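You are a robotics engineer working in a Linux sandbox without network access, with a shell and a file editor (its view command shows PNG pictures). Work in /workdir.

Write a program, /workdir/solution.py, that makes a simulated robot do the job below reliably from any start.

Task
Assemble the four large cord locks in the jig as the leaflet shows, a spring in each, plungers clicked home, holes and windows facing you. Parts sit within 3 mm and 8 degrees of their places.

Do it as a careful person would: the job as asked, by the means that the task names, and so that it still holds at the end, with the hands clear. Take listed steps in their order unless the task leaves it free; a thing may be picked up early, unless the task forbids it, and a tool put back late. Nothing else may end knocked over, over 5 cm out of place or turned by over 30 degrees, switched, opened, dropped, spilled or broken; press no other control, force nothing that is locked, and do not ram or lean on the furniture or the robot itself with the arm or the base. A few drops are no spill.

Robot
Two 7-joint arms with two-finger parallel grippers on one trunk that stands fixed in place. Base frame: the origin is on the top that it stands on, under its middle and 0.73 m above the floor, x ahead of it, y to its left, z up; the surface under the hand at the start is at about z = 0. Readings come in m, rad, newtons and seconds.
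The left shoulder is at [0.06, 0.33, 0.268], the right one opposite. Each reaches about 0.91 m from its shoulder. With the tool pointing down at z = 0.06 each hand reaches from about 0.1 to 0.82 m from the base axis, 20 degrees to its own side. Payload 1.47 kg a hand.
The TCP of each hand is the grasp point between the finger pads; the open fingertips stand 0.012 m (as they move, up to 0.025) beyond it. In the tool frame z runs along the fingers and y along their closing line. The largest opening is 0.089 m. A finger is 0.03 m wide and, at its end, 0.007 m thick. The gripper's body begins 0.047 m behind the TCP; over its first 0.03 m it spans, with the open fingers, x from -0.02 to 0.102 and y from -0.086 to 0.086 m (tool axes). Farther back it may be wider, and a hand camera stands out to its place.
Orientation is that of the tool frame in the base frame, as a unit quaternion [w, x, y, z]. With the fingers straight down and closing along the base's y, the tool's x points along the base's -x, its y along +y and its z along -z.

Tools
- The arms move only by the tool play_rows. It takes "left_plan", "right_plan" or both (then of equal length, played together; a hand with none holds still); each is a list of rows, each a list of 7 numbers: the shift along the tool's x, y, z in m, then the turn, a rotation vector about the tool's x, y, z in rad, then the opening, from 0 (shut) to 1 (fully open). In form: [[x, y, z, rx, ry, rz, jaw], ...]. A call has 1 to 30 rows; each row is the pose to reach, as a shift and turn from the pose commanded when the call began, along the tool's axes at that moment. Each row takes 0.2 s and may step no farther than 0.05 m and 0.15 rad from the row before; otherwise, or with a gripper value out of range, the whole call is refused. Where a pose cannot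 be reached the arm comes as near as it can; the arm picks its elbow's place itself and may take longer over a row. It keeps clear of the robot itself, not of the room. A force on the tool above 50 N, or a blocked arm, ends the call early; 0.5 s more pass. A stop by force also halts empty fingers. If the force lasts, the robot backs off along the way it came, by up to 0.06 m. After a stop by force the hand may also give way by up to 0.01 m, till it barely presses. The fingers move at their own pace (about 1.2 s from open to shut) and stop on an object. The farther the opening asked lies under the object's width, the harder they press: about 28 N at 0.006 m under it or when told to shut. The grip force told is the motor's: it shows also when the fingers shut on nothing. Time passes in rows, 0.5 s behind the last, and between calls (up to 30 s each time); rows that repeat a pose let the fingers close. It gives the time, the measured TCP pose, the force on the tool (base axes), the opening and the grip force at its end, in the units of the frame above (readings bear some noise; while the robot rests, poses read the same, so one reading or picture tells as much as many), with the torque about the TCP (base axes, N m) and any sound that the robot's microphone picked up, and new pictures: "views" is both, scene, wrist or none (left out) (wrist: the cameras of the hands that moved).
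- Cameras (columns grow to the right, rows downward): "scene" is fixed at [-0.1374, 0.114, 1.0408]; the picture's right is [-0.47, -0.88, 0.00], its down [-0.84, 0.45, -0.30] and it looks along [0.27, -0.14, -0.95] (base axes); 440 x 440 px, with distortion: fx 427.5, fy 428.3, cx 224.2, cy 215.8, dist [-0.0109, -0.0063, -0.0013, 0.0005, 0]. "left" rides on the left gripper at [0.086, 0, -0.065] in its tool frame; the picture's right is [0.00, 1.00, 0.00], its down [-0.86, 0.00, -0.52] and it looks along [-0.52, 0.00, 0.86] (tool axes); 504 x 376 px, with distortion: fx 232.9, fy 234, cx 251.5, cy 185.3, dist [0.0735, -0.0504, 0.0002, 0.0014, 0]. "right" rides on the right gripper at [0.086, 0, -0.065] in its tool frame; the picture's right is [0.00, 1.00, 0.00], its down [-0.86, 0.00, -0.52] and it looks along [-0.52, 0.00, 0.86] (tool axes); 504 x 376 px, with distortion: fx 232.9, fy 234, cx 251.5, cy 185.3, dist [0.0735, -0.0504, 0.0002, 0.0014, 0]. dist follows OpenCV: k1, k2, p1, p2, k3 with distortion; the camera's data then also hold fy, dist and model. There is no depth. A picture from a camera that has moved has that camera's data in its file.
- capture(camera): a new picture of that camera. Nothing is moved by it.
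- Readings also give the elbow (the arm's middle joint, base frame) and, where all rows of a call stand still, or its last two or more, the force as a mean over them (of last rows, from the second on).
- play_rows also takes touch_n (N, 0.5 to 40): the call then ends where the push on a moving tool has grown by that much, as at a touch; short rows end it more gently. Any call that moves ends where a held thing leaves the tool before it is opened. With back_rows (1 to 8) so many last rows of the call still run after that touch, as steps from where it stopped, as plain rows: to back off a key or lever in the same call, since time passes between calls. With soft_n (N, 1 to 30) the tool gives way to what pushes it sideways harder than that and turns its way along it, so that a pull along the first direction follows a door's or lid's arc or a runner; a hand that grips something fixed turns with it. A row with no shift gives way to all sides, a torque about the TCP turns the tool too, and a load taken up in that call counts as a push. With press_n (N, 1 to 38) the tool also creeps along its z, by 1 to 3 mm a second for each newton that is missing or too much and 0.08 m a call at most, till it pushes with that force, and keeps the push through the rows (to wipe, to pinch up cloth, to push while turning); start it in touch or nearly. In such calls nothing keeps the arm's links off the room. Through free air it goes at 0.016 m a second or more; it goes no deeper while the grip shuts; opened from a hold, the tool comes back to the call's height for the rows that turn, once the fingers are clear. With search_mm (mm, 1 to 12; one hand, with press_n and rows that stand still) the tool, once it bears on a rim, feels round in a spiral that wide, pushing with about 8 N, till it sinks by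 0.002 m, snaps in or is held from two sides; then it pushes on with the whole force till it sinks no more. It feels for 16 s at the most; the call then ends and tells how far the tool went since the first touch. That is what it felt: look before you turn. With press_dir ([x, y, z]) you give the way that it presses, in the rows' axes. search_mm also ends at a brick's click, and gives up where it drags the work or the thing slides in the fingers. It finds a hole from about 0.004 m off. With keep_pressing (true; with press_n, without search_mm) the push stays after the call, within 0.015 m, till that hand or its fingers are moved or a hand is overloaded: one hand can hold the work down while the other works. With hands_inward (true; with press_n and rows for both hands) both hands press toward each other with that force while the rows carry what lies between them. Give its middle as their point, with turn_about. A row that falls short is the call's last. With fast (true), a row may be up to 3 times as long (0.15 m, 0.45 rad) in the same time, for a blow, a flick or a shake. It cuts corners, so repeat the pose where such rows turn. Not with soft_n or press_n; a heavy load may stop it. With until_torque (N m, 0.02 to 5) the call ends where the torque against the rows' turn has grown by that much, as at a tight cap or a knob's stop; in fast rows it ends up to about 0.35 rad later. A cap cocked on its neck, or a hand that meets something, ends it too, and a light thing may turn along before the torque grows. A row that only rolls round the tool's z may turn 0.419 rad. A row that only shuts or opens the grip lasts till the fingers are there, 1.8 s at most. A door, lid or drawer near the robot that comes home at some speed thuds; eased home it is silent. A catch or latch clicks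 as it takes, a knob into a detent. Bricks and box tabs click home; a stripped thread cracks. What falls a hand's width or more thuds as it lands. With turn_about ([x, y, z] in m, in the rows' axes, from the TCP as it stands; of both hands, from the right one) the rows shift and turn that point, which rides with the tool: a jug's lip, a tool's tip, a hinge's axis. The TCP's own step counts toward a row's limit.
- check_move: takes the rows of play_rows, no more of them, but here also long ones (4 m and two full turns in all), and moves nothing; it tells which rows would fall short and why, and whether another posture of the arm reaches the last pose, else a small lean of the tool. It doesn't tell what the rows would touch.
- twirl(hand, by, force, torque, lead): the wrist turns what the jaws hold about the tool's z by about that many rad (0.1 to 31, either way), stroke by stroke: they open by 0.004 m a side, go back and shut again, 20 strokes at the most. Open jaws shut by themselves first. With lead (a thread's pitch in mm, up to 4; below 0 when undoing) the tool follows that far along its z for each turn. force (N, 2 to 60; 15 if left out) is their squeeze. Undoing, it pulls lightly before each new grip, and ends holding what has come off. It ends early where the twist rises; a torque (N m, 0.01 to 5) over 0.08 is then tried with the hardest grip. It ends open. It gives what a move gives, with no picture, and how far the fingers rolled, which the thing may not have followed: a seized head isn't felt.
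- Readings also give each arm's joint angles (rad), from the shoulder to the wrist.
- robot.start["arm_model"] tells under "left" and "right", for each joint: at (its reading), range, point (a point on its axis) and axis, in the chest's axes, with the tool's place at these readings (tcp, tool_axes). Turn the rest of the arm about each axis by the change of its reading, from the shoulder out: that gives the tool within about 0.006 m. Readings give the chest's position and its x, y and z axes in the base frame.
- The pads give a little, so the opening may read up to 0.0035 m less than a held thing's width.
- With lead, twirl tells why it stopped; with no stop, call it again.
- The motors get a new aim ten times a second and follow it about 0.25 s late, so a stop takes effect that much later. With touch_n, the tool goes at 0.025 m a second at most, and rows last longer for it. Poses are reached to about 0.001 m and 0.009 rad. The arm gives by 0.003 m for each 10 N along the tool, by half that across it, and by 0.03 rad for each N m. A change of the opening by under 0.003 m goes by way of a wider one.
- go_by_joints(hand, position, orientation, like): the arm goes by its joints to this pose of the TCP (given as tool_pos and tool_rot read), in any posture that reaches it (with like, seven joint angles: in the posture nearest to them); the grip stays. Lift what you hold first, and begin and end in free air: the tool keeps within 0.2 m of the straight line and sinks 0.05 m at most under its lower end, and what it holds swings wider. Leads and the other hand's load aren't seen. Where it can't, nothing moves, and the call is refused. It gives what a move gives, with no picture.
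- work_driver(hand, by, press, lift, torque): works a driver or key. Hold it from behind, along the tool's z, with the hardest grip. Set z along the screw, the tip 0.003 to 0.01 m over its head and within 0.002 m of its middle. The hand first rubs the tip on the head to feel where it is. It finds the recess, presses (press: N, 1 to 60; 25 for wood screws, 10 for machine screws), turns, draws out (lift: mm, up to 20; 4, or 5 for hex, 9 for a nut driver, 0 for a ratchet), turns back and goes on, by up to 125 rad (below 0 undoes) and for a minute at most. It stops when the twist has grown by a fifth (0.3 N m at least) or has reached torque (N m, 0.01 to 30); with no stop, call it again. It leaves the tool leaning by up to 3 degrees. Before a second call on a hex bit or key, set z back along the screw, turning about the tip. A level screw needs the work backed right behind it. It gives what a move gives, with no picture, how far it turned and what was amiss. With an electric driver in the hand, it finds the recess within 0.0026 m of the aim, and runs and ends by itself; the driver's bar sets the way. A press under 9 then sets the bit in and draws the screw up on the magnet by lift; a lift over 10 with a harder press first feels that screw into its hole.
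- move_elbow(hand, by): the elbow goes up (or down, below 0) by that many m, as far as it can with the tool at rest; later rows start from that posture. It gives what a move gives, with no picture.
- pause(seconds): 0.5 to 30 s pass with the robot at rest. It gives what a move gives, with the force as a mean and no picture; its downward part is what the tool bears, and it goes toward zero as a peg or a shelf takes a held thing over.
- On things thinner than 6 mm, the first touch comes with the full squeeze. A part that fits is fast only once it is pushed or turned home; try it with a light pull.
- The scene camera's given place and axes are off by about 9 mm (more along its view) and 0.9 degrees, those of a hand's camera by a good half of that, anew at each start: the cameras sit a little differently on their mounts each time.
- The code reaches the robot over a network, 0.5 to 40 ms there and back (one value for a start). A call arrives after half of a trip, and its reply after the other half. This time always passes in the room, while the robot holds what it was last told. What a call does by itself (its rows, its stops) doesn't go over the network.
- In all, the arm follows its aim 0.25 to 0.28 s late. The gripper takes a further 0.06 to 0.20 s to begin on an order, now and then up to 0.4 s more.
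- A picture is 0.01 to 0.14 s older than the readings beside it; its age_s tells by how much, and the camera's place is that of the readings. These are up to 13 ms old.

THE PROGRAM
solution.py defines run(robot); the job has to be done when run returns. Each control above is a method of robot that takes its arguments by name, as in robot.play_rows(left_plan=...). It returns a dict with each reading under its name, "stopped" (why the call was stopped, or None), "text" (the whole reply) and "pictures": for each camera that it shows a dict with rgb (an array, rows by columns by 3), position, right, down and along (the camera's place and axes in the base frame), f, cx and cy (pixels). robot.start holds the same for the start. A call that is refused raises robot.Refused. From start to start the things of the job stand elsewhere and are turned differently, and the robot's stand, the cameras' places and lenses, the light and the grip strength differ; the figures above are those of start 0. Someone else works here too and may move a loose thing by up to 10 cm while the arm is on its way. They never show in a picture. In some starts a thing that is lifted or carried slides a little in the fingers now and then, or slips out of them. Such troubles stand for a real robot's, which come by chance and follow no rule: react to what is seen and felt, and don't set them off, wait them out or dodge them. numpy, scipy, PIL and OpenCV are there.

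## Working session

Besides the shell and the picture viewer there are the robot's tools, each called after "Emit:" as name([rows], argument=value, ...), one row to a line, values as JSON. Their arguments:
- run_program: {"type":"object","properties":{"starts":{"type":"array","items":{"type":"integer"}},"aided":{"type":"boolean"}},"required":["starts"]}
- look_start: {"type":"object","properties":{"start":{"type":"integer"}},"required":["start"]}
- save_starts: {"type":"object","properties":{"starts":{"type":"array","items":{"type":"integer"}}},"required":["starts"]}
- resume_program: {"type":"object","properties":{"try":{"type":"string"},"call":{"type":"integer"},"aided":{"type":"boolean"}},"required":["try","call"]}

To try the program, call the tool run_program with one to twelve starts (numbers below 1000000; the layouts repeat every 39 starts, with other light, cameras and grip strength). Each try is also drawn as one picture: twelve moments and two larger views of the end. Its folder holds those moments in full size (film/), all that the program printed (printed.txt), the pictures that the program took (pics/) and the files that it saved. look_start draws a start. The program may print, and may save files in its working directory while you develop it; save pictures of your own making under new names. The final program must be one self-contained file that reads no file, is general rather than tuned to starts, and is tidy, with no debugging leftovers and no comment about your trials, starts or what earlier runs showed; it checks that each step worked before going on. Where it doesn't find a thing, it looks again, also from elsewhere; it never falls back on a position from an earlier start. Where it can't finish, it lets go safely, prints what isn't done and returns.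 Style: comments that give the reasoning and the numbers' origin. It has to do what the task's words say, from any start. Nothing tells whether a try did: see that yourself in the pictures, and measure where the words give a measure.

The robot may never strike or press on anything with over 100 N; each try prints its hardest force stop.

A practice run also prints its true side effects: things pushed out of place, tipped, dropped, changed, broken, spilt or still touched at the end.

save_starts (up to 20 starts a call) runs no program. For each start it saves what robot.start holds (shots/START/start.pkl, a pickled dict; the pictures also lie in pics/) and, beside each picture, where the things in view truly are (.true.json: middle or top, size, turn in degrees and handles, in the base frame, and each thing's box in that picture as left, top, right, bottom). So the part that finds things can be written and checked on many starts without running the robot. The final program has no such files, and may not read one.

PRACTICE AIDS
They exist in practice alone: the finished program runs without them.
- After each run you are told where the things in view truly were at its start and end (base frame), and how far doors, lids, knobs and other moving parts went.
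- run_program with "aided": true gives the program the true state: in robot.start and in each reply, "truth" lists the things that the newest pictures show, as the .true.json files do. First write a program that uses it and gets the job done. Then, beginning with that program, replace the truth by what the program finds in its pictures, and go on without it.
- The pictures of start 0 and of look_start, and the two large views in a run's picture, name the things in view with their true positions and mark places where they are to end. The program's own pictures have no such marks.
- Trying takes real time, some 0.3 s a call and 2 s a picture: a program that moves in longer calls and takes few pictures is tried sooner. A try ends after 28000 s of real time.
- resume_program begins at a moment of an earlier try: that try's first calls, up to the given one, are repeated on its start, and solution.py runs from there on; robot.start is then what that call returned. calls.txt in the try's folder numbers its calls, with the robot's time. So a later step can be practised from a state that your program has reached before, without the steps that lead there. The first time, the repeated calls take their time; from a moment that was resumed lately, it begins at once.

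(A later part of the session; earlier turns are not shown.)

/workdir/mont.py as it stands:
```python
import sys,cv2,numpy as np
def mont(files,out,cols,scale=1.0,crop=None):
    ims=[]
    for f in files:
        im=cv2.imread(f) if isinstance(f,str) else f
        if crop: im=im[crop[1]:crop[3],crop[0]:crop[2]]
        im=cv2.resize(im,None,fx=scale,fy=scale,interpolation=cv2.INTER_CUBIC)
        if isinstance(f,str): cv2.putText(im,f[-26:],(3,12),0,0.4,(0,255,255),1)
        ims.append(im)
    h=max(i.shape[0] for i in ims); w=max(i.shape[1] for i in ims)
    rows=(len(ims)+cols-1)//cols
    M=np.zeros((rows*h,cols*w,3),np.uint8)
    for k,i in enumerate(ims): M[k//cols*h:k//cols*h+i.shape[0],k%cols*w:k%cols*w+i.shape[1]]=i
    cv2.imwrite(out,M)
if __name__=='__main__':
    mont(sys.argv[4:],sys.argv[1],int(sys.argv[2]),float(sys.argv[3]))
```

Emit:
run_program(starts=[154,171,172,182,189,178,177,169,191,193,210,228], aided=true)

```text
start 154: the program ran to its end; ended at 1905 s after 758 calls; force stops 0; side effects: none; picture: runs/034_start154/film.png
truly, at the start (base frame, m): large lock shell middle [0.316, 0.362, 0.011], turned -113.0 degrees; lock spring middle [0.228, 0.225, 0.007], turned -150.0 degrees; large lock shell middle [0.3, 0.241, 0.011], turned 140.0 degrees; lock spring middle [0.232, -0.003, 0.007], turned 22.0 degrees; large lock shell middle [0.119, 0.066, 0.011], turned 60.0 degrees; lock spring middle [0.3, 0.034, 0.007], turned -46.0 degrees; large lock shell middle [0.214, 0.151, 0.011], turned -82.0 degrees; lock spring middle [0.339, -0.14, 0.007], turned 142.0 degrees; large lock plunger middle [0.168, -0.079, 0.01], turned -173.0 degrees; large lock plunger middle [0.266, -0.266, 0.01], turned -93.0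 degrees; large lock plunger middle [0.405, 0.045, 0.01], turned -164.0 degrees; large lock plunger middle [0.192, 0.11, 0.01], turned -56.0 degrees; stock carton middle [0.585, 0.353, 0.147], turned -85.0 degrees; stock carton middle [0.585, 0.347, 0.105], turned -89.0 degrees; stock carton middle [0.585, 0.353, 0.063], turned -93.0 degrees; stock carton middle [0.585, 0.347, 0.021], turned -88.0 degrees
truly, at the end (base frame, m): large lock shell middle [0.266, 0.045, 0.026], turned -90.0 degrees; large lock shell middle [0.265, -0.004, 0.026], turned 90.0 degrees; lock spring middle [0.232, -0.003, 0.007], turned 22.0 degrees; large lock shell middle [0.266, 0.146, 0.026], turned 90.0 degrees; large lock shell middle [0.265, 0.096, 0.026], turned 89.0 degrees; lock spring middle [0.266, 0.045, 0.024], turned -162.0 degrees; large lock plunger middle [0.168, -0.079, 0.01], turned -173.0 degrees; large lock plunger middle [0.266, -0.266, 0.01], turned -93.0 degrees; large lock plunger middle [0.405, 0.045, 0.01], turned -164.0 degrees; large lock plunger middle [0.192, 0.11, 0.01], turned -56.0 degrees; spring block middle [0.36, 0.07, 0.006], turned -90.0 degrees; cord lock leaflet middle [0.539, 0.065, 0.133], turned -90.0 degrees; buckle leaflet middle [0.554, -0.63, 0.133], turned -90.0 degrees; stock carton middle [0.585, 0.347, 0.105], turned -89.0 degrees; stock carton middle [0.585, 0.347, 0.021], turned -88.0 degrees; stock carton middle [0.585, 0.353, 0.063], turned -93.0 degrees
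Setback: the steel spring is not where it was.
The spring in shell 2 leans; rocking the shell.
Setback: shell 2 cannot be gripped.
The spring in shell 2 leans; rocking the shell.
The shell in nest 2 does not sit right; taking it out again.
Setback: the right arm was stopped on its way.
WATCHDOG

start 171: the program ran to its end; ended at 1116 s after 472 calls; force stops 0; side effects: none; picture: runs/034_start171/film.png
truly, at the start (base frame, m): large lock shell middle [0.18, 0.403, 0.011], turned 119.0 degrees; lock spring middle [0.2, 0.149, 0.007], turned 53.0 degrees; large lock shell middle [0.206, 0.315, 0.011], turned -121.0 degrees; large lock shell middle [0.088, 0.413, 0.011], turned 140.0 degrees; lock spring middle [0.227, 0.405, 0.007], turned 144.0 degrees; large lock shell middle [0.365, 0.576, 0.011], turned -40.0 degrees; lock spring middle [0.229, 0.08, 0.007], turned 68.0 degrees; large lock plunger middle [0.317, 0.327, 0.01], turned 112.0 degrees; large lock plunger middle [0.282, 0.152, 0.01], turned -114.0 degrees; large lock plunger middle [0.356, 0.506, 0.01], turned -73.0 degrees; large lock plunger middle [0.182, 0.256, 0.01], turned 26.0 degrees; cord spool middle [0.575, 0.1, 0.038], turned -160.0 degrees; cord spool middle [0.555, -0.055, 0.038], turned -52.0 degrees; cord spool middle [0.615, 0.02, 0.038], turned -104.0 degrees; blue buckle body middle [0.376, -0.093, 0.006], turned -84.0 degrees; yellow buckle body middle [0.294, -0.02, 0.006], turned -104.0 degrees
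truly, at the end (base frame, m): large lock shell middle [0.265, 0.345, 0.026], turned 92.0 degrees; lock spring middle [0.265, 0.345, 0.024], turned 46.0 degrees; large lock shell middle [0.267, 0.395, 0.026], turned -92.0 degrees; large lock shell middle [0.266, 0.445, 0.026], turned 89.0 degrees; large lock shell middle [0.264, 0.294, 0.026], turned -89.0 degrees; large lock plunger middle [0.266, 0.445, 0.037], turned 89.0 degrees; large lock plunger middle [0.266, 0.395, 0.037], turned 88.0 degrees; large lock plunger middle [0.265, 0.345, 0.037], turned 90.0 degrees; large lock plunger middle [0.264, 0.294, 0.037], turned -89.0 degrees; stock carton middle [0.585, 0.653, 0.147], turned -85.0 degrees; stock carton middle [0.585, 0.647, 0.105], turned -89.0 degrees; stock carton middle [0.585, 0.653, 0.063], turned -93.0 degrees; stock carton middle [0.585, 0.647, 0.021], turned -88.0 degrees; cord lock leaflet middle [0.522, 0.371, 0.133], turned -90.0 degrees; spring block middle [0.36, 0.37, 0.006], turned -90.0 degrees; buckle leaflet middle [0.554, -0.33, 0.133], turned -90.0 degrees
The spring in shell 2 leans; rocking the shell.
The spring in shell 4 leans; rocking the shell.
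All four locks are assembled.

start 172: the program ran to its end; ended at 792 s after 346 calls; force stops 0; side effects: none; picture: runs/034_start172/film.png
truly, at the start (base frame, m): large lock shell middle [0.131, 0.083, 0.011], turned 60.0 degrees; lock spring middle [0.34, 0.393, 0.007], turned -5.0 degrees; large lock shell middle [0.245, 0.247, 0.011], turned -19.0 degrees; large lock shell middle [0.338, 0.296, 0.011], turned -45.0 degrees; lock spring middle [0.307, 0.184, 0.007], turned 45.0 degrees; large lock shell middle [0.21, 0.081, 0.011], turned -27.0 degrees; lock spring middle [0.313, 0.061, 0.007], turned 1.0 degrees; large lock plunger middle [0.382, -0.046, 0.01], turned 109.0 degrees; large lock plunger middle [0.301, 0.118, 0.01], turned 78.0 degrees; large lock plunger middle [0.068, -0.118, 0.01], turned 3.0 degrees; large lock plunger middle [0.231, -0.102, 0.01], turned -17.0 degrees; stock carton middle [0.585, 0.353, 0.147], turned -85.0 degrees; stock carton middle [0.585, 0.347, 0.105], turned -89.0 degrees; stock carton middle [0.585, 0.353, 0.063], turned -93.0 degrees; cord lock leaflet middle [0.554, 0.07, 0.133], turned -90.0 degrees; stock carton middle [0.585, 0.347, 0.021], turned -88.0 degrees
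truly, at the end (base frame, m): large lock shell middle [0.265, 0.146, 0.026], turned 90.0 degrees; large lock shell middle [0.265, -0.004, 0.026], turned 90.0 degrees; large lock shell middle [0.265, 0.045, 0.026], turned -89.0 degrees; lock spring middle [0.265, 0.045, 0.024], turned 53.0 degrees; large lock shell middle [0.264, 0.096, 0.026], turned -89.0 degrees; large lock plunger middle [0.265, 0.146, 0.037], turned 90.0 degrees; large lock plunger middle [0.264, 0.096, 0.037], turned 90.0 degrees; large lock plunger middle [0.265, 0.045, 0.037], turned 89.0 degrees; large lock plunger middle [0.265, -0.004, 0.037], turned 89.0 degrees; buckle leaflet middle [0.554, -0.63, 0.133], turned -90.0 degrees; stock carton middle [0.585, 0.353, 0.147], turned -85.0 degrees; blue buckle body middle [0.376, -0.393, 0.006], turned -84.0 degrees; black buckle body middle [0.294, -0.392, 0.007], turned -82.0 degrees; stock carton middle [0.585, 0.347, 0.105], turned -89.0 degrees; red buckle body middle [0.203, -0.392, 0.006], turned -80.0 degrees; stock carton middle [0.585, 0.353, 0.063], turned -93.0 degrees
The beige shell in nest 2 is turned by 5 degrees; turning it back.
All four locks are assembled.

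start 182: the program ran to its end; ended at 1051 s after 461 calls; force stops 0; side effects: none; picture: runs/034_start182/film.png
truly, at the start (base frame, m): large lock shell middle [0.25, 0.522, 0.011], turned -102.0 degrees; lock spring middle [0.197, 0.296, 0.007], turned -17.0 degrees; large lock shell middle [0.339, 0.652, 0.011], turned -24.0 degrees; lock spring middle [0.275, 0.223, 0.007], turned 115.0 degrees; large lock shell middle [0.173, 0.522, 0.011], turned -15.0 degrees; large lock shell middle [0.413, 0.658, 0.011], turned 116.0 degrees; large lock plunger middle [0.119, 0.4, 0.01], turned -49.0 degrees; large lock plunger middle [0.3, 0.172, 0.01], turned -47.0 degrees; large lock plunger middle [0.351, 0.378, 0.01], turned -83.0 degrees; large lock plunger middle [0.36, 0.194, 0.01], turned 87.0 degrees; yellow buckle body middle [0.344, 0.08, 0.006], turned -104.0 degrees; black buckle body middle [0.344, 0.008, 0.007], turned -82.0 degrees; blue buckle body middle [0.426, 0.007, 0.006], turned -84.0 degrees; green buckle body middle [0.263, 0.083, 0.006], turned -95.0 degrees; red buckle body middle [0.253, 0.008, 0.006], turned -80.0 degrees; cord spool middle [0.605, 0.045, 0.038], turned -52.0 degrees
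truly, at the end (base frame, m): large lock shell middle [0.315, 0.495, 0.026], turned -91.0 degrees; large lock shell middle [0.314, 0.444, 0.026], turned 90.0 degrees; large lock shell middle [0.314, 0.396, 0.026], turned 90.0 degrees; lock spring middle [0.314, 0.444, 0.024], turned -46.0 degrees; large lock plunger middle [0.314, 0.444, 0.037], turned -90.0 degrees; large lock plunger middle [0.314, 0.396, 0.037], turned 90.0 degrees; stock carton middle [0.635, 0.753, 0.147], turned -85.0 degrees; cord lock leaflet middle [0.564, 0.463, 0.133], turned -90.0 degrees; spring block middle [0.41, 0.47, 0.006], turned -90.0 degrees; buckle leaflet middle [0.604, -0.23, 0.133], turned -90.0 degrees
The spring in shell 1 leans; rocking the shell.
The spring in shell 2 leans; rocking the shell.
The spring in shell 3 leans; rocking the shell.
All four locks are assembled.

start 189: the program ran to its end; ended at 1009 s after 421 calls; force stops 0; side effects: none; picture: runs/034_start189/film.png
truly, at the start (base frame, m): large lock shell middle [0.473, 0.417, 0.011], turned -77.0 degrees; large lock shell middle [0.242, 0.458, 0.011], turned -158.0 degrees; lock spring middle [0.359, 0.512, 0.007], turned -156.0 degrees; large lock shell middle [0.404, 0.554, 0.011], turned -89.0 degrees; lock spring middle [0.406, 0.279, 0.007], turned -18.0 degrees; large lock shell middle [0.269, 0.553, 0.011], turned 162.0 degrees; lock spring middle [0.259, 0.27, 0.007], turned 121.0 degrees; large lock plunger middle [0.355, 0.291, 0.01], turned 17.0 degrees; large lock plunger middle [0.254, 0.33, 0.01], turned -53.0 degrees; large lock plunger middle [0.219, 0.306, 0.01], turned 90.0 degrees; large lock plunger middle [0.397, 0.231, 0.01], turned -135.0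 degrees; cord lock leaflet middle [0.604, 0.37, 0.133], turned -90.0 degrees; spring block middle [0.41, 0.37, 0.006], turned -90.0 degrees; stock carton middle [0.635, 0.653, 0.147], turned -85.0 degrees; stock carton middle [0.635, 0.647, 0.105], turned -89.0 degrees; stock carton middle [0.635, 0.653, 0.063], turned -93.0 degrees
truly, at the end (base frame, m): large lock shell middle [0.315, 0.444, 0.026], turned -91.0 degrees; large lock shell middle [0.314, 0.396, 0.026], turned 91.0 degrees; large lock shell middle [0.315, 0.345, 0.026], turned -90.0 degrees; lock spring middle [0.315, 0.345, 0.024], turned -45.0 degrees; large lock shell middle [0.315, 0.295, 0.026], turned 90.0 degrees; large lock plunger middle [0.315, 0.345, 0.037], turned 90.0 degrees; large lock plunger middle [0.314, 0.396, 0.037], turned -90.0 degrees; large lock plunger middle [0.315, 0.444, 0.037], turned -91.0 degrees; large lock plunger middle [0.315, 0.295, 0.037], turned -90.0 degrees; stock carton middle [0.635, 0.653, 0.147], turned -85.0 degrees; stock carton middle [0.635, 0.647, 0.105], turned -89.0 degrees; stock carton middle [0.635, 0.653, 0.063], turned -93.0 degrees; stock carton middle [0.635, 0.647, 0.021], turned -88.0 degrees; spring block middle [0.41, 0.37, 0.006], turned -90.0 degrees; cord lock leaflet middle [0.604, 0.37, 0.133], turned -90.0 degrees
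The spring in shell 1 leans; rocking the shell.
The spring in shell 3 leans; rocking the shell.
All four locks are assembled.

start 178: the program ran to its end; ended at 1023 s after 836 calls; force stops 0; side effects: none; picture: runs/034_start178/film.png
truly, at the start (base frame, m): large lock shell middle [0.677, -0.388, 0.011], turned -119.0 degrees; lock spring middle [0.266, -0.394, 0.007], turned 110.0 degrees; large lock shell middle [0.542, -0.459, 0.011], turned 84.0 degrees; lock spring middle [0.431, -0.372, 0.007], turned -105.0 degrees; large lock shell middle [0.419, -0.507, 0.011], turned -115.0 degrees; large lock shell middle [0.456, -0.323, 0.011], turned 128.0 degrees; lock spring middle [0.537, -0.391, 0.007], turned -90.0 degrees; large lock plunger middle [0.346, -0.262, 0.01], turned -160.0 degrees; large lock plunger middle [0.573, -0.271, 0.01], turned -13.0 degrees; large lock plunger middle [0.456, -0.396, 0.01], turned 131.0 degrees; large lock plunger middle [0.313, -0.295, 0.01], turned -9.0 degrees; cord lock leaflet middle [0.224, -0.653, 0.133], turned 134.0 degrees; spring block middle [0.361, -0.516, 0.006], turned 135.0 degrees; green buckle body middle [0.191, -0.138, 0.006], turned 130.0 degrees; red buckle body middle [0.145, -0.079, 0.006], turned 145.0 degrees; stock carton middle [0.402, -0.875, 0.147], turned 140.0 degrees
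truly, at the end (base frame, m): large lock shell middle [0.41, -0.431, 0.026], turned -46.0 degrees; large lock shell middle [0.444, -0.467, 0.026], turned -45.0 degrees; lock spring middle [0.48, -0.502, 0.024], turned -7.0 degrees; large lock shell middle [0.481, -0.502, 0.026], turned 135.0 degrees; large lock shell middle [0.375, -0.397, 0.026], turned -44.0 degrees; lock spring middle [0.444, -0.467, 0.024], turned 139.0 degrees; large lock plunger middle [0.41, -0.431, 0.037], turned 136.0 degrees; large lock plunger middle [0.375, -0.397, 0.037], turned -47.0 degrees; large lock plunger middle [0.481, -0.502, 0.037], turned -45.0 degrees; large lock plunger middle [0.444, -0.467, 0.037], turned 136.0 degrees; cord lock leaflet middle [0.224, -0.653, 0.133], turned 134.0 degrees; stock carton middle [0.402, -0.875, 0.147], turned 140.0 degrees; stock carton middle [0.397, -0.871, 0.105], turned 136.0 degrees; spring block middle [0.361, -0.516, 0.006], turned 135.0 degrees; stock carton middle [0.402, -0.875, 0.063], turned 132.0 degrees; stock carton middle [0.397, -0.871, 0.021], turned 137.0 degrees
All four locks are assembled.

start 177: the program ran to its end; ended at 963 s after 410 calls; force stops 0; side effects: none; picture: runs/034_start177/film.png
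truly, at the start (base frame, m): large lock shell middle [0.326, 0.422, 0.011], turned -18.0 degrees; lock spring middle [0.302, 0.293, 0.003], turned -137.0 degrees; large lock shell middle [0.279, 0.517, 0.011], turned -37.0 degrees; lock spring middle [0.373, 0.508, 0.007], turned 125.0 degrees; large lock shell middle [0.25, 0.586, 0.011], turned 169.0 degrees; large lock shell middle [0.413, 0.623, 0.011], turned -140.0 degrees; lock spring middle [0.317, 0.135, 0.007], turned 10.0 degrees; large lock plunger middle [0.194, 0.384, 0.01], turned 94.0 degrees; large lock plunger middle [0.402, 0.307, 0.01], turned 32.0 degrees; large lock plunger middle [0.203, 0.312, 0.01], turned 77.0 degrees; large lock plunger middle [0.219, 0.144, 0.01], turned 63.0 degrees; cord spool middle [0.575, 0.05, 0.038], turned -160.0 degrees; cord spool middle [0.555, -0.105, 0.038], turned -52.0 degrees; cord spool middle [0.615, -0.03, 0.038], turned -104.0 degrees; blue buckle body middle [0.376, -0.143, 0.006], turned -84.0 degrees; yellow buckle body middle [0.294, -0.07, 0.006], turned -104.0 degrees
truly, at the end (base frame, m): large lock shell middle [0.266, 0.395, 0.026], turned -91.0 degrees; large lock shell middle [0.265, 0.345, 0.026], turned -90.0 degrees; large lock shell middle [0.265, 0.295, 0.026], turned 90.0 degrees; lock spring middle [0.265, 0.295, 0.024], turned 74.0 degrees; large lock shell middle [0.264, 0.246, 0.026], turned 92.0 degrees; large lock plunger middle [0.265, 0.295, 0.037], turned 90.0 degrees; large lock plunger middle [0.265, 0.345, 0.037], turned -89.0 degrees; large lock plunger middle [0.266, 0.395, 0.037], turned 91.0 degrees; large lock plunger middle [0.264, 0.246, 0.037], turned 90.0 degrees; stock carton middle [0.585, 0.603,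 0.147], turned -85.0 degrees; stock carton middle [0.585, 0.597, 0.105], turned -89.0 degrees; stock carton middle [0.585, 0.603, 0.063], turned -93.0 degrees; stock carton middle [0.585, 0.597, 0.021], turned -88.0 degrees; buckle leaflet middle [0.554, -0.38, 0.133], turned -90.0 degrees; cord lock leaflet middle [0.554, 0.32, 0.133], turned -90.0 degrees; spring block middle [0.36, 0.32, 0.006], turned -90.0 degrees
The spring in shell 2 leans; rocking the shell.
All four locks are assembled.

start 169: the program ran to its end; ended at 1093 s after 466 calls; force stops 0; side effects: none; picture: runs/034_start169/film.png
truly, at the start (base frame, m): large lock shell middle [0.304, 0.669, 0.011], turned -66.0 degrees; large lock shell middle [0.244, 0.651, 0.011], turned -147.0 degrees; large lock shell middle [0.216, 0.775, 0.011], turned -165.0 degrees; lock spring middle [0.043, 0.205, 0.007], turned 109.0 degrees; large lock shell middle [0.41, 0.73, 0.011], turned -156.0 degrees; large lock plunger middle [0.167, 0.228, 0.01], turned 113.0 degrees; large lock plunger middle [0.068, 0.172, 0.01], turned -13.0 degrees; large lock plunger middle [0.222, 0.28, 0.01], turned 116.0 degrees; large lock plunger middle [0.321, 0.189, 0.01], turned 25.0 degrees; cord spool middle [0.505, 0.045, 0.038], turned -52.0 degrees; cord spool middle [0.565, 0.12, 0.038], turned -104.0 degrees; cord spool middle [0.525, 0.2, 0.038], turned -160.0 degrees; buckle leaflet middle [0.504, -0.23, 0.133], turned -90.0 degrees; blue buckle body middle [0.326, 0.007, 0.006], turned -84.0 degrees; black buckle body middle [0.244, 0.008, 0.007], turned -82.0 degrees; yellow buckle body middle [0.244, 0.08, 0.006], turned -104.0 degrees
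truly, at the end (base frame, m): large lock shell middle [0.214, 0.546, 0.026], turned 91.0 degrees; lock spring middle [0.215, 0.445, 0.024], turned -129.0 degrees; large lock shell middle [0.215, 0.494, 0.026], turned -90.0 degrees; large lock shell middle [0.215, 0.445, 0.026], turned 91.0 degrees; large lock shell middle [0.215, 0.394, 0.026], turned 89.0 degrees; large lock plunger middle [0.215, 0.445, 0.037], turned -90.0 degrees; large lock plunger middle [0.215, 0.394, 0.037], turned 90.0 degrees; large lock plunger middle [0.214, 0.546, 0.037], turned 88.0 degrees; large lock plunger middle [0.215, 0.494, 0.037], turned 90.0 degrees; stock carton middle [0.535, 0.753, 0.147], turned -85.0 degrees; stock carton middle [0.535, 0.747, 0.105], turned -89.0 degrees; cord lock leaflet middle [0.485, 0.467, 0.133], turned -89.0 degrees; stock carton middle [0.535, 0.753, 0.063], turned -93.0 degrees; spring block middle [0.31, 0.47, 0.006], turned -90.0 degrees; buckle leaflet middle [0.504, -0.23, 0.133], turned -90.0 degrees
The beige shell in nest 4 is turned by 8 degrees; turning it back.
The spring in shell 1 leans; rocking the shell.
All four locks are assembled.

start 191: the program ran to its end; ended at 893 s after 377 calls; force stops 0; side effects: none; picture: runs/034_start191/film.png
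truly, at the start (base frame, m): large lock shell middle [0.368, 0.523, 0.011], turned 101.0 degrees; large lock shell middle [0.119, 0.485, 0.011], turned 13.0 degrees; lock spring middle [0.252, 0.583, 0.007], turned 20.0 degrees; large lock shell middle [0.408, 0.318, 0.011], turned -50.0 degrees; lock spring middle [0.082, 0.551, 0.007], turned 165.0 degrees; large lock shell middle [0.395, 0.721, 0.011], turned 34.0 degrees; lock spring middle [0.211, 0.388, 0.007], turned -33.0 degrees; large lock plunger middle [0.364, 0.253, 0.01], turned 77.0 degrees; large lock plunger middle [0.249, 0.16, 0.01], turned 153.0 degrees; large lock plunger middle [0.21, 0.329, 0.01], turned -109.0 degrees; large lock plunger middle [0.308, 0.527, 0.01], turned 67.0 degrees; yellow buckle body middle [0.294, 0.03, 0.006], turned -104.0 degrees; blue buckle body middle [0.376, -0.043, 0.006], turned -84.0 degrees; cord spool middle [0.555, -0.005, 0.038], turned -52.0 degrees; black buckle body middle [0.294, -0.042, 0.007], turned -82.0 degrees; cord spool middle [0.575, 0.15, 0.038], turned -160.0 degrees
truly, at the end (base frame, m): large lock shell middle [0.265, 0.495, 0.026], turned -89.0 degrees; large lock shell middle [0.266, 0.445, 0.026], turned -90.0 degrees; large lock shell middle [0.265, 0.395, 0.026], turned 88.0 degrees; lock spring middle [0.265, 0.395, 0.024], turned 76.0 degrees; large lock shell middle [0.263, 0.345, 0.026], turned 91.0 degrees; large lock plunger middle [0.265, 0.395, 0.037], turned 90.0 degrees; large lock plunger middle [0.263, 0.345, 0.037], turned 91.0 degrees; large lock plunger middle [0.265, 0.495, 0.037], turned -90.0 degrees; large lock plunger middle [0.266, 0.445, 0.037], turned 88.0 degrees; stock carton middle [0.585, 0.697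, 0.105], turned -89.0 degrees; buckle leaflet middle [0.554, -0.28, 0.133], turned -90.0 degrees; stock carton middle [0.585, 0.703, 0.063], turned -93.0 degrees; cord lock leaflet middle [0.548, 0.421, 0.133], turned -90.0 degrees; spring block middle [0.36, 0.42, 0.006], turned -90.0 degrees; stock carton middle [0.585, 0.697, 0.021], turned -88.0 degrees
All four locks are assembled.

start 193: the program ran to its end; ended at 1569 s after 619 calls; force stops 0; side effects: none; picture: runs/034_start193/film.png
truly, at the start (base frame, m): large lock shell middle [0.316, 0.362, 0.011], turned -113.0 degrees; lock spring middle [0.228, 0.225, 0.007], turned -150.0 degrees; large lock shell middle [0.3, 0.241, 0.011], turned 140.0 degrees; lock spring middle [0.232, -0.003, 0.007], turned 22.0 degrees; large lock shell middle [0.119, 0.066, 0.011], turned 60.0 degrees; lock spring middle [0.3, 0.034, 0.007], turned -46.0 degrees; large lock shell middle [0.214, 0.151, 0.011], turned -82.0 degrees; lock spring middle [0.339, -0.14, 0.007], turned 142.0 degrees; large lock plunger middle [0.168, -0.079, 0.01], turned -173.0 degrees; large lock plunger middle [0.265, -0.266, 0.01], turned -93.0 degrees; large lock plunger middle [0.405, 0.044, 0.01], turned -164.0 degrees; large lock plunger middle [0.192, 0.11, 0.01], turned -56.0 degrees; cord lock leaflet middle [0.539, 0.065, 0.133], turned -90.0 degrees; stock carton middle [0.585, 0.353, 0.147], turned -85.0 degrees; cord spool middle [0.575, -0.2, 0.038], turned -160.0 degrees; stock carton middle [0.585, 0.347, 0.105], turned -89.0 degrees
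truly, at the end (base frame, m): large lock shell middle [0.266, 0.045, 0.026], turned -90.0 degrees; lock spring middle [0.264, 0.096, 0.024], turned -81.0 degrees; large lock shell middle [0.265, -0.004, 0.026], turned 91.0 degrees; large lock shell middle [0.264, 0.146, 0.026], turned 90.0 degrees; large lock shell middle [0.264, 0.095, 0.026], turned -93.0 degrees; large lock plunger middle [0.266, 0.045, 0.037], turned 90.0 degrees; large lock plunger middle [0.265, -0.266, 0.01], turned -93.0 degrees; large lock plunger middle [0.264, 0.146, 0.037], turned -90.0 degrees; large lock plunger middle [0.264, 0.095, 0.037], turned -89.0 degrees; buckle leaflet middle [0.554, -0.63, 0.133], turned -90.0 degrees; blue buckle body middle [0.376, -0.393, 0.006], turned -84.0 degrees; stock carton middle [0.585, 0.353, 0.147], turned -85.0 degrees; black buckle body middle [0.294, -0.392, 0.007], turned -82.0 degrees; stock carton middle [0.585, 0.347, 0.105], turned -89.0 degrees; red buckle body middle [0.203, -0.392, 0.006], turned -80.0 degrees; cord spool middle [0.555, -0.355, 0.038], turned -52.0 degrees
Setback: no steel spring is to be seen.
Not done: the spring of lock 4, the plunger of lock 4.

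start 210: the program ran to its end; ended at 1887 s after 777 calls; force stops 0; side effects: none; picture: runs/034_start210/film.png
truly, at the start (base frame, m): large lock shell middle [0.18, 0.403, 0.011], turned 119.0 degrees; lock spring middle [0.2, 0.149, 0.007], turned 53.0 degrees; large lock shell middle [0.206, 0.315, 0.011], turned -121.0 degrees; large lock shell middle [0.088, 0.413, 0.011], turned 140.0 degrees; large lock shell middle [0.365, 0.576, 0.011], turned -40.0 degrees; lock spring middle [0.229, 0.08, 0.007], turned 68.0 degrees; large lock plunger middle [0.317, 0.327, 0.01], turned 112.0 degrees; large lock plunger middle [0.282, 0.152, 0.01], turned -114.0 degrees; large lock plunger middle [0.356, 0.506, 0.01], turned -73.0 degrees; large lock plunger middle [0.182, 0.256, 0.01], turned 26.0 degrees; cord spool middle [0.555, -0.055, 0.038], turned -52.0 degrees; cord spool middle [0.575, 0.1, 0.038], turned -160.0 degrees; cord spool middle [0.615, 0.02, 0.038], turned -104.0 degrees; blue buckle body middle [0.376, -0.093, 0.006], turned -84.0 degrees; yellow buckle body middle [0.294, -0.02, 0.006], turned -104.0 degrees; black buckle body middle [0.294, -0.092, 0.007], turned -82.0 degrees
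truly, at the end (base frame, m): large lock shell middle [0.264, 0.446, 0.028], turned -149.0 degrees; lock spring middle [0.2, 0.149, 0.007], turned 53.0 degrees; large lock shell middle [0.264, 0.395, 0.026], turned 90.0 degrees; lock spring middle [0.201, 0.405, 0.003], turned 125.0 degrees; large lock shell middle [0.266, 0.345, 0.026], turned 91.0 degrees; lock spring middle [0.35, 0.534, 0.003], turned 150.0 degrees; large lock shell middle [0.264, 0.295, 0.026], turned -88.0 degrees; lock spring middle [0.229, 0.08, 0.007], turned 68.0 degrees; large lock plunger middle [0.317, 0.327, 0.01], turned 112.0 degrees; large lock plunger middle [0.282, 0.152, 0.01], turned -114.0 degrees; large lock plunger middle [0.356, 0.506, 0.01], turned -73.0 degrees; large lock plunger middle [0.182, 0.256, 0.01], turned 26.0 degrees; cord lock leaflet middle [0.522, 0.371, 0.133], turned -90.0 degrees; spring block middle [0.36, 0.37, 0.006], turned -90.0 degrees; cord spool middle [0.575, 0.1, 0.038], turned -160.0 degrees; yellow buckle body middle [0.294, -0.02, 0.006], turned -104.0 degrees
Setback: the steel spring slipped out of the fingers.
The spring in shell 1 leans; rocking the shell.
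Setback: the black shell slipped out of the fingers.
Setback: there is no shell in nest 1.
Setback: the black shell is not where it was.
WATCHDOG

start 228: the program ran to its end; ended at 1047 s after 445 calls; force stops 0; side effects: none; picture: runs/034_start228/film.png
truly, at the start (base frame, m): large lock shell middle [0.473, 0.417, 0.011], turned -77.0 degrees; large lock shell middle [0.242, 0.458, 0.011], turned -158.0 degrees; lock spring middle [0.359, 0.512, 0.007], turned -156.0 degrees; large lock shell middle [0.404, 0.555, 0.011], turned -89.0 degrees; large lock shell middle [0.268, 0.553, 0.011], turned 162.0 degrees; lock spring middle [0.259, 0.27, 0.007], turned 121.0 degrees; large lock plunger middle [0.355, 0.292, 0.01], turned 17.0 degrees; large lock plunger middle [0.254, 0.33, 0.01], turned -53.0 degrees; large lock plunger middle [0.219, 0.306, 0.01], turned 90.0 degrees; large lock plunger middle [0.397, 0.232, 0.01], turned -135.0 degrees; yellow buckle body middle [0.344, -0.02, 0.006], turned -104.0 degrees; cord lock leaflet middle [0.604, 0.37, 0.133], turned -90.0 degrees; black buckle body middle [0.344, -0.092, 0.007], turned -82.0 degrees; blue buckle body middle [0.426, -0.093, 0.006], turned -84.0 degrees; green buckle body middle [0.263, -0.017, 0.006], turned -95.0 degrees; spring block middle [0.41, 0.37, 0.006], turned -90.0 degrees
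truly, at the end (base frame, m): large lock shell middle [0.315, 0.445, 0.026], turned 91.0 degrees; large lock shell middle [0.315, 0.394, 0.026], turned -92.0 degrees; lock spring middle [0.313, 0.344, 0.024], turned 141.0 degrees; large lock shell middle [0.313, 0.345, 0.026], turned -90.0 degrees; large lock shell middle [0.314, 0.296, 0.026], turned 92.0 degrees; large lock plunger middle [0.313, 0.345, 0.037], turned -89.0 degrees; large lock plunger middle [0.314, 0.296, 0.037], turned -91.0 degrees; large lock plunger middle [0.315, 0.445, 0.037], turned -91.0 degrees; large lock plunger middle [0.315, 0.394, 0.037], turned -91.0 degrees; stock carton middle [0.635, 0.647, 0.021], turned -88.0 degrees; spring block middle [0.41, 0.37, 0.006], turned -90.0 degrees; cord lock leaflet middle [0.604, 0.37, 0.133], turned -90.0 degrees
The spring in shell 3 leans; rocking the shell.
The black shell in nest 3 is turned by -9 degrees; turning it back.
All four locks are assembled.
```

```bash
cd /workdir; cat ev.py | head -40; for s in 154 193 210; do grep -i "peak" runs/034_start$s/*.txt | head -2; done; python ev.py 034_start154 | cut -c1-220 | head -120
```

```text
# compact event list of a trace
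import sys,re
L=open(f'runs/{sys.argv[1]}/trace.txt').read().splitlines(); a,b=(int(x) for x in sys.argv[2:4]) if len(sys.argv)>3 else (0,9999); n=0; o=[]
for l in L:
    m=re.match(r'(\d+) \[(\d+)\+([\d.]+)\] (\S*) (.*)',l)
    if m: n=int(m[1])
    if not a<=n<=b: continue
    if m:
        k=m[4].split('/'); p=re.search(r' ([lr]) \d+ \[([^]]*)\] \[([^]]*)\]',m[5]); pp=p and p[1]+','.join(f'{float(x):.0f}' for x in (p[2]+' '+p[3]).split())
        if 'can_follow' in k: o.append('X')
        elif 'raise_elbow' in k: o.append('')
        elif 'unwind' in k: o.append('U')
        elif 'park' in k: o.append('P')
        elif k[-1]=='look_somewhere_new': o.append('s'+p[1])
        elif k[-1]=='go_close': o.append('c')
        elif k[-1]=='set_jaw' and 'grip' in k: o.append(f"{n}:GRIP({pp} {re.search(r' o (\S+) g (\S+)',m[5])[0]})")
        elif k[-1]=='set_jaw': o.append(f"{n}:{'DOWN' if 'set_down' in k else k[0].upper()}({pp})\n")
        if 'heard' in m[5]: o.append(re.search(r"'heard': '[^']*'",m[5])[0][9:])
    elif l.startswith(('Setback','The ')): o.append(f'{n}:'+l+'\n')
    elif ' add ' in l: o.append('NO' if 'NOT' in l else re.sub(r'(\w\w)\w+ (\w\w)\w+ \[ *(\S+) +(\S+).*?\] (b\S+).*',r'\1\2(\3,\4)\5',l.split('seen ')[1].split(' ->')[0])+('T' if 'axis' in l.split('->')[1] else ''))
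t=re.sub(' +',' ',' '.join(o))
for w in ('sl','sr','c NO','X'): t=re.sub(r'(?:%s ){3,}'%w,lambda m:f'{w}*{m[0].count(w)} ',t)
print(t)
runs/034_start154/trace.txt:   peak MB 300
runs/034_start193/trace.txt:   peak MB 348
runs/034_start210/trace.txt:   peak MB 301
P c blsh(118.4,65.6)b10.1 blsh(119.5,66.3)b9.3 18:GRIP(l117,66,33,178,0 o 0.0268 g 11.2) 24:DO(l264,145,50,-150,-0)
 c blsh(267.2,146.5)b10.5 c besh(215.7,152.7)b6.1 c besh(215.4,151.7)b8.2 c besh(215.5,151.7)b8.3 c besh(215.6,151.8)b8.8 39:GRIP(l215,152,32,180,-0 o 0.0276 g 12.9) 44:DO(l265,94,50,172,-0)
 c besh(266.8,94.1)b4.5 c besh(265.,94.5)b4.9 c besh(266.2,94.4)b8.8 c c besh(266.5,95.4)b7.0 sl*3 c blsh(316.3,364.1)b8.6 c blsh(314.6,363.5)b10.2 c blsh(314.7,362.6)b9.6 blsh(316.2,362.7)b7.2 71:GRIP(l315,362,30,157,0 
 c blsh(267.3,46.3)b13.3 c besh(300.4,242.)b3.5 besh(300.5,242.2)b7.3 86:GRIP(l300,240,32,-128,0 o 0.0275 g 9.9) 91:DO(l264,-4,51,-179,0)
 c c besh(266.1,-3.5)b12.0 c c stsp(301.5,34.1)b1.2 c stsp(299.2,37.)b0.3 sl*16 stsp(297.1,34.3)b-1.8 142:GRIP(l314,36,28,180,15 o 0.0065 g 7.1) 148:DOWN(l200,-25,28,-160,15)
 U U c stsp(233.3,-2.3)b6.6 c c NO c NO c c stsp(235.4,-4.4)b-2.2 NO 165:Setback: the steel spring is not where it was.
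 c stsp(187.7,-29.9)b6.9 c stsp(189.,-29.1)b5.2 stsp(188.7,-29.)b5.4 175:GRIP(l187,-29,32,180,-0 o 0.0069 g 4.8) 179:DO(l265,145,76,180,0)
 c stsp(229.1,225.8)b4.9 c stsp(229.3,225.2)b5.1 stsp(229.2,225.4)b5.2 190:GRIP(l230,224,33,120,6 o 0.007 g 23.4) 195:DO(l267,95,78,-180,6)
 203:The spring in shell 2 leans; rocking the shell.
 c besh(266.9,93.9)b4.4T c besh(265.,92.2)b2.6T 207:Setback: shell 2 cannot be gripped.
 c besh(266.8,94.1)b4.7 c besh(265.1,92.7)b5.0 c besh(266.,94.5)b8.8 c c besh(267.2,95.4)b7.6 223:The spring in shell 2 leans; rocking the shell.
 c besh(267.3,96.6)b6.6 c besh(265.4,94.8)b6.8 besh(266.,95.1)b5.7 231:GRIP(l264,95,49,-144,0 o 0.0278 g 12.5) 243:DO(l264,95,49,-140,-0)
 c besh(266.8,94.4)b5.9T c besh(265.1,92.3)b3.9T 248:The shell in nest 2 does not sit right; taking it out again.
 sl*10 besh(266.1,95.1)b8.3 273:GRIP(l265,95,49,150,-0 o 0.0271 g 13.0) 278:DOWN(l353,181,33,-140,-35)
 c besh(358.7,185.8)b-1.0T c c besh(362.,189.9)b5.4T besh(364.,190.1)b9.4T 289:GRIP(l362,189,35,30,0 o 0.0277 g 13.3) 294:DOWN(l370,243,29,70,-35)
 c besh(366.5,233.9)b6.9 besh(366.2,233.5)b7.8 301:GRIP(l366,234,32,116,0 o 0.0271 g 10.4) 306:DO(l264,96,49,-179,-0)
 c besh(267.6,94.7)b6.3 c besh(266.2,95.7)b3.9 c besh(266.6,96.8)b8.1 c stsp(340.3,-139.9)b5.3 c c stsp(340.5,-140.2)b3.8 stsp(340.8,-139.7)b6.8 325:GRIP(l342,-140,33,140,0 o 0.0067 g 22.1) 329:DO(l269,46,76,-180,0)
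 c c NO c NO P P sr P c c NO c bepl(192.,111.1)b6.6 c blpl(168.3,-78.3)b10.7 c blpl(406.3,45.1)b4.6 c c bepl(266.1,-265.3)b9.0 c blpl(168.8,-78.8)b8.2 c c NO c c NO sl*4 c NO c NO sl*15 U U sl c stsp(232.7,-2.)b4.9 c c N
 sr*3 P c c NO P P X c c blpl(169.,-77.9)b11.9 c NO*3 c bepl(193.6,111.9)b10.4 c bepl(267.1,-266.)b9.4 c blpl(406.2,45.5)b9.2 sl*16 c NO sl*7 X sl*8 X sl*3 X sl*9 c NO*3 P P sr*6 P P c c blpl(169.1,-78.1)b12.5 c NO c bep
```

```bash
cd /workdir; cat dev/log.py dev/x_say.py; ls runs | tail -30 | tr '\n' ' '
```

```text
# ================= development shim: logging =================
import pickle, sys, time, traceback
np.set_printoptions(suppress=True, precision=4, linewidth=200)
_view_init = View.__init__
def _vi(self, picture, *a, **k):
    _view_init(self, picture, *a, **k); self.picture = picture
View.__init__ = _vi
import builtins
TRACE = open('trace.txt', 'w'); BRIEF = []
def print(*a, **k):
    builtins.print(*a, file=TRACE, flush=True); t = ' '.join(map(str, a))
    if not t[:1].isdigit() and not t.startswith('   ') and BRIEF.count(t) < 2: BRIEF.append(t); builtins.print(t[:200])
LOG = []; POSES = []; LIMIT = globals().get('LIMIT', 1800); NOTE = {}
def _stack():
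    f = sys._getframe(2); names = []; loc = {}
    while f is not None and f.f_code.co_name != 'run':
        n = f.f_code.co_name
        if n not in ('follow', 'call', '<genexpr>', '<listcomp>', 'assemble', 'travel', 'move', 'play'): names.append(n)
        for k in ('part', 'nest', 'arm'):
            if k in f.f_locals and k not in loc: loc[k] = f.f_locals[k]
        f = f.f_back
    return names[::-1], loc
def lock_truth(reply):
    return [t for t in reply.get('truth', []) if 'lock ' in t['name'] and 'leaflet' not in t['name']]
def _pack(p): return p and dict(kind=p.kind.name, colour=p.colour, centre=p.centre.copy(), axis=p.axis.copy(), hole=None if p.hole is None else p.hole.copy(), belief=p.belief)
def _say(p): return f"{p} {(p.centre*1000).round(1)} b{p.belief:.1f}" + ('' if p.hole is None else f" y{wrap(bearing(p.hole)-np.pi/2,np.pi)/DEG:.1f}") + ('' if p.upright else f" axis{p.axis.round(2)}")
DONE = [0]
def flush():
    if LOG: pickle.dump(LOG, open(f'log_{DONE[0] // 25:02d}.pkl', 'wb')); DONE[0] += len(LOG); LOG.clear()
class Spy:
    def __init__(s, robot):
        s.r = robot; s.start = robot.start; s.Refused = robot.Refused; s.n = 0; s.t0 = time.time(); s.job = None
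        for c, p in s.start['pictures'].items(): p['truth'] = s.start.get('truth', [])
    def __getattr__(s, name):
        def call(*a, **kw):
            if time.time() - s.t0 > LIMIT: raise SystemExit
            t = time.time(); rep = getattr(s.r, name)(*a, **kw); s.n += 1
            names, loc = _stack(); side = 'left' if 'left_plan' in kw else 'right'
            head = f"{s.n} [{t-s.t0:.0f}+{time.time()-t:.1f}] {'/'.join(names)}"
            if name == 'check_move':
                if 'every row is in reach' not in rep: print(head, side, 'REFUSED', [v[v.find('('):][:110] for k, v in rep.items() if 'short' in k])
                return rep
            extra = {k: (v[:90] if isinstance(v, str) else v) for k, v in rep.items() if v and (k in ('stopped', 'heard') or 'short' in k)}
            if name == 'play_rows':
                R = Rotation.from_quat(np.roll(rep[side + '_tool_rot'], -1)).as_matrix(); p = pose_of(rep[side + '_tool_pos'], R)
                POSES.append((side, p, rep[side + '_joint angles'], rep[side + '_elbow']))
                print(head, f"t{rep['t']:.0f}", side[0], len(kw[side + '_plan']), (p[:3] * 1000).round(1), (wrap(p[3:]) / DEG).round(1), 'o', rep[side + '_opening'], 'g', rep[side + '_grip_force'], 'F', rep[side + '_wrist_force'], extra or '')
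                if not rep['stopped'] and s.job and 'touch_n' not in kw and ('short' in rep['text'] or 'could not' in rep['text']): print('     TEXT', rep['text'][:300].replace('\n', ' '))
            else: print(head, name, extra or '', [rep.get(k + '_elbow') for k in ('left', 'right')], rep.get('text', '')[:100].replace('\n', ' '))
            for c, p in rep.get('pictures', {}).items():
                p['truth'] = rep.get('truth', [])
                arm = next((a for a in s.job.arms if a.side == c), None); b = s.job.bench
                if arm: p['position'] = View(p, tcp=rep[c + '_tool_pos'] + arm.bias).told_place
                part = loc.get('part'); held = arm and arm.held; nest = loc.get('nest')
                LOG.append(dict(n=s.n, tag='/'.join(names), cam=c, pic=p, opening=rep.get(c + '_opening', 0), mount=arm and arm.mount, jig=b and (b.centre, b.yaw),
                                part=_pack(part), nest=nest and nest.number, held=_pack(held), note=dict(NOTE),
                                nests=b and [{k.name: _pack(q) for k, q in n.parts.items()} for n in b.nests]))
                if arm:
                    v = View(p); near = [t for t in lock_truth(rep) if level_distance(t['centre'], v.tool_place) < 0.02 or (part and level_distance(t['centre'], part.centre) < 0.02 and not held)
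                                         or (nest and not part and level_distance(t['centre'], nest.centre) < 0.02)]
                    print('     #%d' % (DONE[0] + len(LOG) - 1), '; '.join(f"{t['name'].split()[-1]} {t['centre']} y{wrap(t['yaw'],180):.0f} t{t['tilt']}" + (f" tool{(v.to_tool(np.array(t['centre']))*1000).round(1)}" if held else '') for t in near), f'held{(held.centre*1000).round(1)}' if held else '')
                if len(LOG) == 25: flush()
            return rep
        return call
def _after(cls, name, say):
    f = getattr(cls, name)
    def call(self, *a, **k):
        r = f(self, *a, **k); print('      ', name, say(self, r, *a)); return r
    setattr(cls, name, call)
_after(Study, 'add', lambda s, r, *a: (f"seen {_say(s.looks[-1].seen)} -> {_say(s.part)} hs{s.hole_score:.2f} es{s.end_score:.2f}" if r else 'NOT SEEN'))
_after(Finder, 'update_map', lambda s, r, *a: ' '.join(f"{(p.colour or 's')[:2]}{p.kind.name[:2]}{p.belief:.0f}" for p in s.bench.parts))
_Job_init = Mover.__init__
def _ji(self, robot, *a):
    robot.job = self; _Job_init(self, robot, *a)
Mover.__init__ = _ji
_run = run
def run(robot):
    try: _run(Spy(robot))
    except SystemExit: print('WATCHDOG')
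    except Exception: traceback.print_exc(file=sys.stdout); raise
    finally:
        flush(); import resource; print('   peak MB', resource.getrusage(resource.RUSAGE_SELF).ru_maxrss // 1024)
        pickle.dump(POSES, open('poses.pkl', 'wb'))

_see_spring = see_spring
def see_spring(view, nest):
    s = _see_spring(view, nest); t = [t['tilt'] for t in lock_truth(view.picture) if 'spring' in t['name'] and level_distance(t['centre'], nest.centre) < 0.012]
    print('SPRING' if not (s and (not t or s.upright == (t[0] % 177 < 4))) else '      spring', nest.number, s and ('upright' if s.upright else 'leans'), t); return s
_see_plunger = see_plunger
def see_plunger(scene, nest):
    s = _see_plunger(scene, nest); print('      plunger', nest.number, s and round(s.centre[2] * 1000 - 36.5, 2)); return s
LIMIT = 3300
030_start150 030_start151 030_start152 030_start153 030_start177 031_start154 031_start155 031_start159 031_start162 031_start171 031_start172 031_start174 031_start179 031_start181 031_start182 031_start189 031_start220 033_start154 034_start154 034_start169 034_start171 034_start172 034_start177 034_start178 034_start182 034_start189 034_start191 034_start193 034_start210 034_start228 
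```

```bash
cd /workdir; python ev.py 034_start154 329 900 | cut -c1-1500; echo; python ev.py 034_start193 | cut -c1-1300; cat ld.py
```

```text
329:DO(l269,46,76,-180,0)
 c c NO c NO P P sr P c c NO c bepl(192.,111.1)b6.6 c blpl(168.3,-78.3)b10.7 c blpl(406.3,45.1)b4.6 c c bepl(266.1,-265.3)b9.0 c blpl(168.8,-78.8)b8.2 c c NO c c NO sl*4 c NO c NO sl*15 U U sl c stsp(232.7,-2.)b4.9 c c NO c NO c c NO sl*17 c NO c NO P sr*3 480:Setback: the right arm was stopped on its way.
 sr*3 P c c NO P P X c c blpl(169.,-77.9)b11.9 c NO*3 c bepl(193.6,111.9)b10.4 c bepl(267.1,-266.)b9.4 c blpl(406.2,45.5)b9.2 sl*16 c NO sl*7 X sl*8 X sl*3 X sl*9 c NO*3 P P sr*6 P P c c blpl(169.1,-78.1)b12.5 c NO c bepl(193.4,111.4)b9.4 c bepl(266.7,-265.9)b9.9 c blpl(406.,45.)b5.6T c besh(250.7,1.2)b0.3 c NO*5 P c c NO P P c NO c c NO sl*5 c NO sl X sl X sl c NO c NO sl*4 X sl X sl*16 c NO c NO

P c blsh(117.2,64.4)b11.7 blsh(118.3,64.9)b12.3 17:GRIP(l119,67,31,178,0 o 0.0269 g 9.7) 22:DO(l265,146,50,-150,0)
 c blsh(264.8,145.3)b13.7 c besh(213.7,151.2)b4.4 c besh(213.2,150.1)b9.8 33:GRIP(l215,150,32,-180,0 o 0.0276 g 12.0) 38:DO(l265,96,50,171,0)
 c besh(263.,95.1)b8.8 c besh(263.3,94.6)b12.5 sl sl c blsh(314.3,359.9)b11.5 c blsh(313.3,362.)b8.9 blsh(314.3,361.4)b12.0 57:GRIP(l316,363,31,158,-0 o 0.0269 g 10.2) 63:DO(l266,44,50,-179,-0)
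 c blsh(265.1,43.1)b14.2 c besh(298.5,240.8)b6.4 besh(299.3,240.4)b7.2 72:GRIP(l300,242,32,-128,0 o 0.027 g 10.6) 77:DO(l264,-5,50,-179,-0)
 c c besh(265.2,-5.)b8.6 c c stsp(299.9,32.7)b1.8 c stsp(299.3,32.7)b0.3 stsp(299.1,33.3)b1.7 91:GRIP(l312,33,32,180,0 o 0.0065 g 6.3) 95:DO(l276,144,76,180,0)
 c stsp(231.8,-3.5)b6.8 c c NO c NO c c NO c stsp(227.5,224.1)b7.8 c stsp(227.1,224.1)b7.7 stsp(227.2,224.2)b7.8 117:GRIP(l231,224,33,150,6 o 0.0068 g 18.6) 121:DO(l266,94,76,-180,6)
 c stsp(338.6,-140.7)b8.9 c c stsp(338.4,-140.6)b7.9 stsp(337.7,-140.5)b7.5 133:GRIP(l339,-141,33,140,0 o 0.0069 g 17.8) 137:DO(l266,45,77,-180,-0)
 sl c c NO sl*6 c stsp(279.5,190.7)b-2.5T c NO sl*11 U U c NO P P sr P c c blpl(167.8,-78.9)b13.5 c blpl(404.5,43.7)b3.3 c c bepl(263.8,-266.7)b10.2 c bepl(191.,109.1)b9.0 c c NO c NO sl*5 c NO sl*3 c NO sl*5 c NO sl*29 c NO*5 P P sr sr X sr X*9 P P c bepl(191.1,109.1)b10.9 c blpl(166.6,-80.5)b9.7 c bepl(263.3,-266.6)b9.6 c blpl(403.9,44.)b3.7 c c blpl(405.2,43.9)b2.1 c c NO sl c stsp(231.5,-3.7)b6.8 c c NO c NO c c NO sl*5 c NO sl*22 X sl*5 X sl*8 c stsp(278.6,189.9)b-1.7T c stsp(279.7,187.1)b-1.3T c stsp(278.1,191.3)b1.2T c NO c NO c c NO c c NO c bepl(356.5,-3.7)b-0.4T c NO P P sr*4 P P c bepl(192.5,110.8)b10.0 c blpl(168.,-79.2)b13.2 c NO c blpl(404.,44.4)b10.2 c bepl(264.,-266.6)b9.4 c NO*6 537:Setback: no steel spring is to be seen.
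 c blpl(404.6,44.6)b11.7 c blpl(404.5,44.1)b4.6 c c blpl(404.,43.8)b4.2 c blpl(403.8,43.6)b5.2 c c c blpl(404.4,43.8)b9.9 c blpl(404.6,43.7)b8.8 blpl(404.4,44.2)b7.5 556:GRIP(l405,46,38,94,0 o 0.0142 g 12.5) 'snap' 563:DO(l263,146,65,168,0)
 c bepl(190.3,109.9)b8.0 c bepl(192.,110.6)b8.8 c c bepl(192.7,109.2)b8.6 c c bepl(190.6,109.)b8.9 bepl(191.3,109.6)b4.6 583:GRIP(l192,111,37,-134,0 o 0.0138 g 11.7) 'snap' 591:DO(l265,95,64,-168,0)
 c blpl(167.1,-79.5)b11.2 c blpl(167.8,-80.3)b6.9 c blpl(167.5,-80.4)b8.0 c c blpl(167.4,-80.1)b4.7 blpl(167.7,-80.4)b9.4 607:GRIP(l169,-78,38,-95,0 o 0.0141 g 12.1) 'snap' 614:DO(l267,45,65,168,-0)
 P
import os
os.environ['OMP_NUM_THREADS']=os.environ['OPENBLAS_NUM_THREADS']='1'
import glob,pickle,sys,time
exec(''.join(open(f).read() for f in sorted(glob.glob('/workdir/src/*.py'))))
from mont import mont
np.set_printoptions(suppress=True,precision=4,linewidth=200)
def load(n): return pickle.load(open(glob.glob(f'/workdir/runs/{int(n):03d}_*/log.pkl')[0],'rb'))
def locks(pic): return [t for t in pic['truth'] if 'lock ' in t['name'] and 'leaflet' not in t['name']]
def loads(name): return [e for f in sorted(glob.glob(f'/workdir/runs/{name}/log*.pkl')) for e in pickle.load(open(f,'rb'))]
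def crop(v,c,half,size=200,gamma=0.7,flip=True):
    p=v.project(np.array(c,float)); h=half*v.focal[0]/np.linalg.norm(np.array(c)-v.place); g=np.linspace(-h,h,size)
    X,Y=np.meshgrid(g,g); im=cv2.remap(v.rgb,(p[0]+X).astype('f4'),(p[1]+Y).astype('f4'),cv2.INTER_CUBIC)
    im=(255*(np.clip(im,0,255)/255)**gamma).astype('uint8')[...,::-1]
    return np.ascontiguousarray(im[::-1,::-1] if flip else im)
def label(im,t): cv2.putText(im,str(t),(2,12),0,0.42,(0,0,255),1); return im
RUNS=['010_start47','010_start61','011_start41','011_start43','011_start54','011_start55','011_start60','011_start62']
def true_part(e,kind,c,tol=0.015):
    T=[t for t in locks(e['pic']) if kind in t['name'] and level_distance(t['centre'],c)<tol]
    return T[0] if T else None
import os
CAL=pickle.load(open('/workdir/cal.pkl','rb')) if os.path.exists('/workdir/cal.pkl') else {}
def entries(runs=None):
    for r in runs or RUNS:
        L=loads(r); main=L[0]['cam']
        for i,e in enumerate(L):
            if e['cam']==main:
                if r in CAL: e['mount'],e['jig']=CAL[r][0],CAL[r][1:]
                else: last=[x for x in L if x['cam']==main][-1]; e['mount'],e['jig']=last['mount'],last['jig']
                yield r,i,e
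def vw(e): return View(e['pic'],e['mount'],e['opening'])

K={'shell':SHELL,'spring':SPRING,'plunger':PLUNGER}
def bn(e):
    b=Bench(*e['jig'])
    for n in b.nests:
        if any(level_distance(t['centre'],n.centre)<0.01 for t in locks(e['pic'])): n.parts={1:1}
    return b
def pmap(f,items):
    import multiprocessing as mp
    cv2.setNumThreads(1)
    with mp.Pool(2) as p: return p.map(f,items,chunksize=4)

def mk(d): return d and Part(K[d['kind']],d['centre'],d['axis'],d['hole'],d['belief'],tone=1 if d['colour']=='beige' else -1)
def ents(pat):
    for f in sorted(glob.glob(f'/workdir/runs/{pat}/')):
        r=f.split('/')[-2]; L=loads(r)
        for i,e in enumerate(L):
            last=[x for x in L if x['cam']==e['cam']][-1]
            if last['mount'] is None: continue
            e['mount'],e['jig']=last['mount'],L[-1]['jig']; yield r,i,e
```

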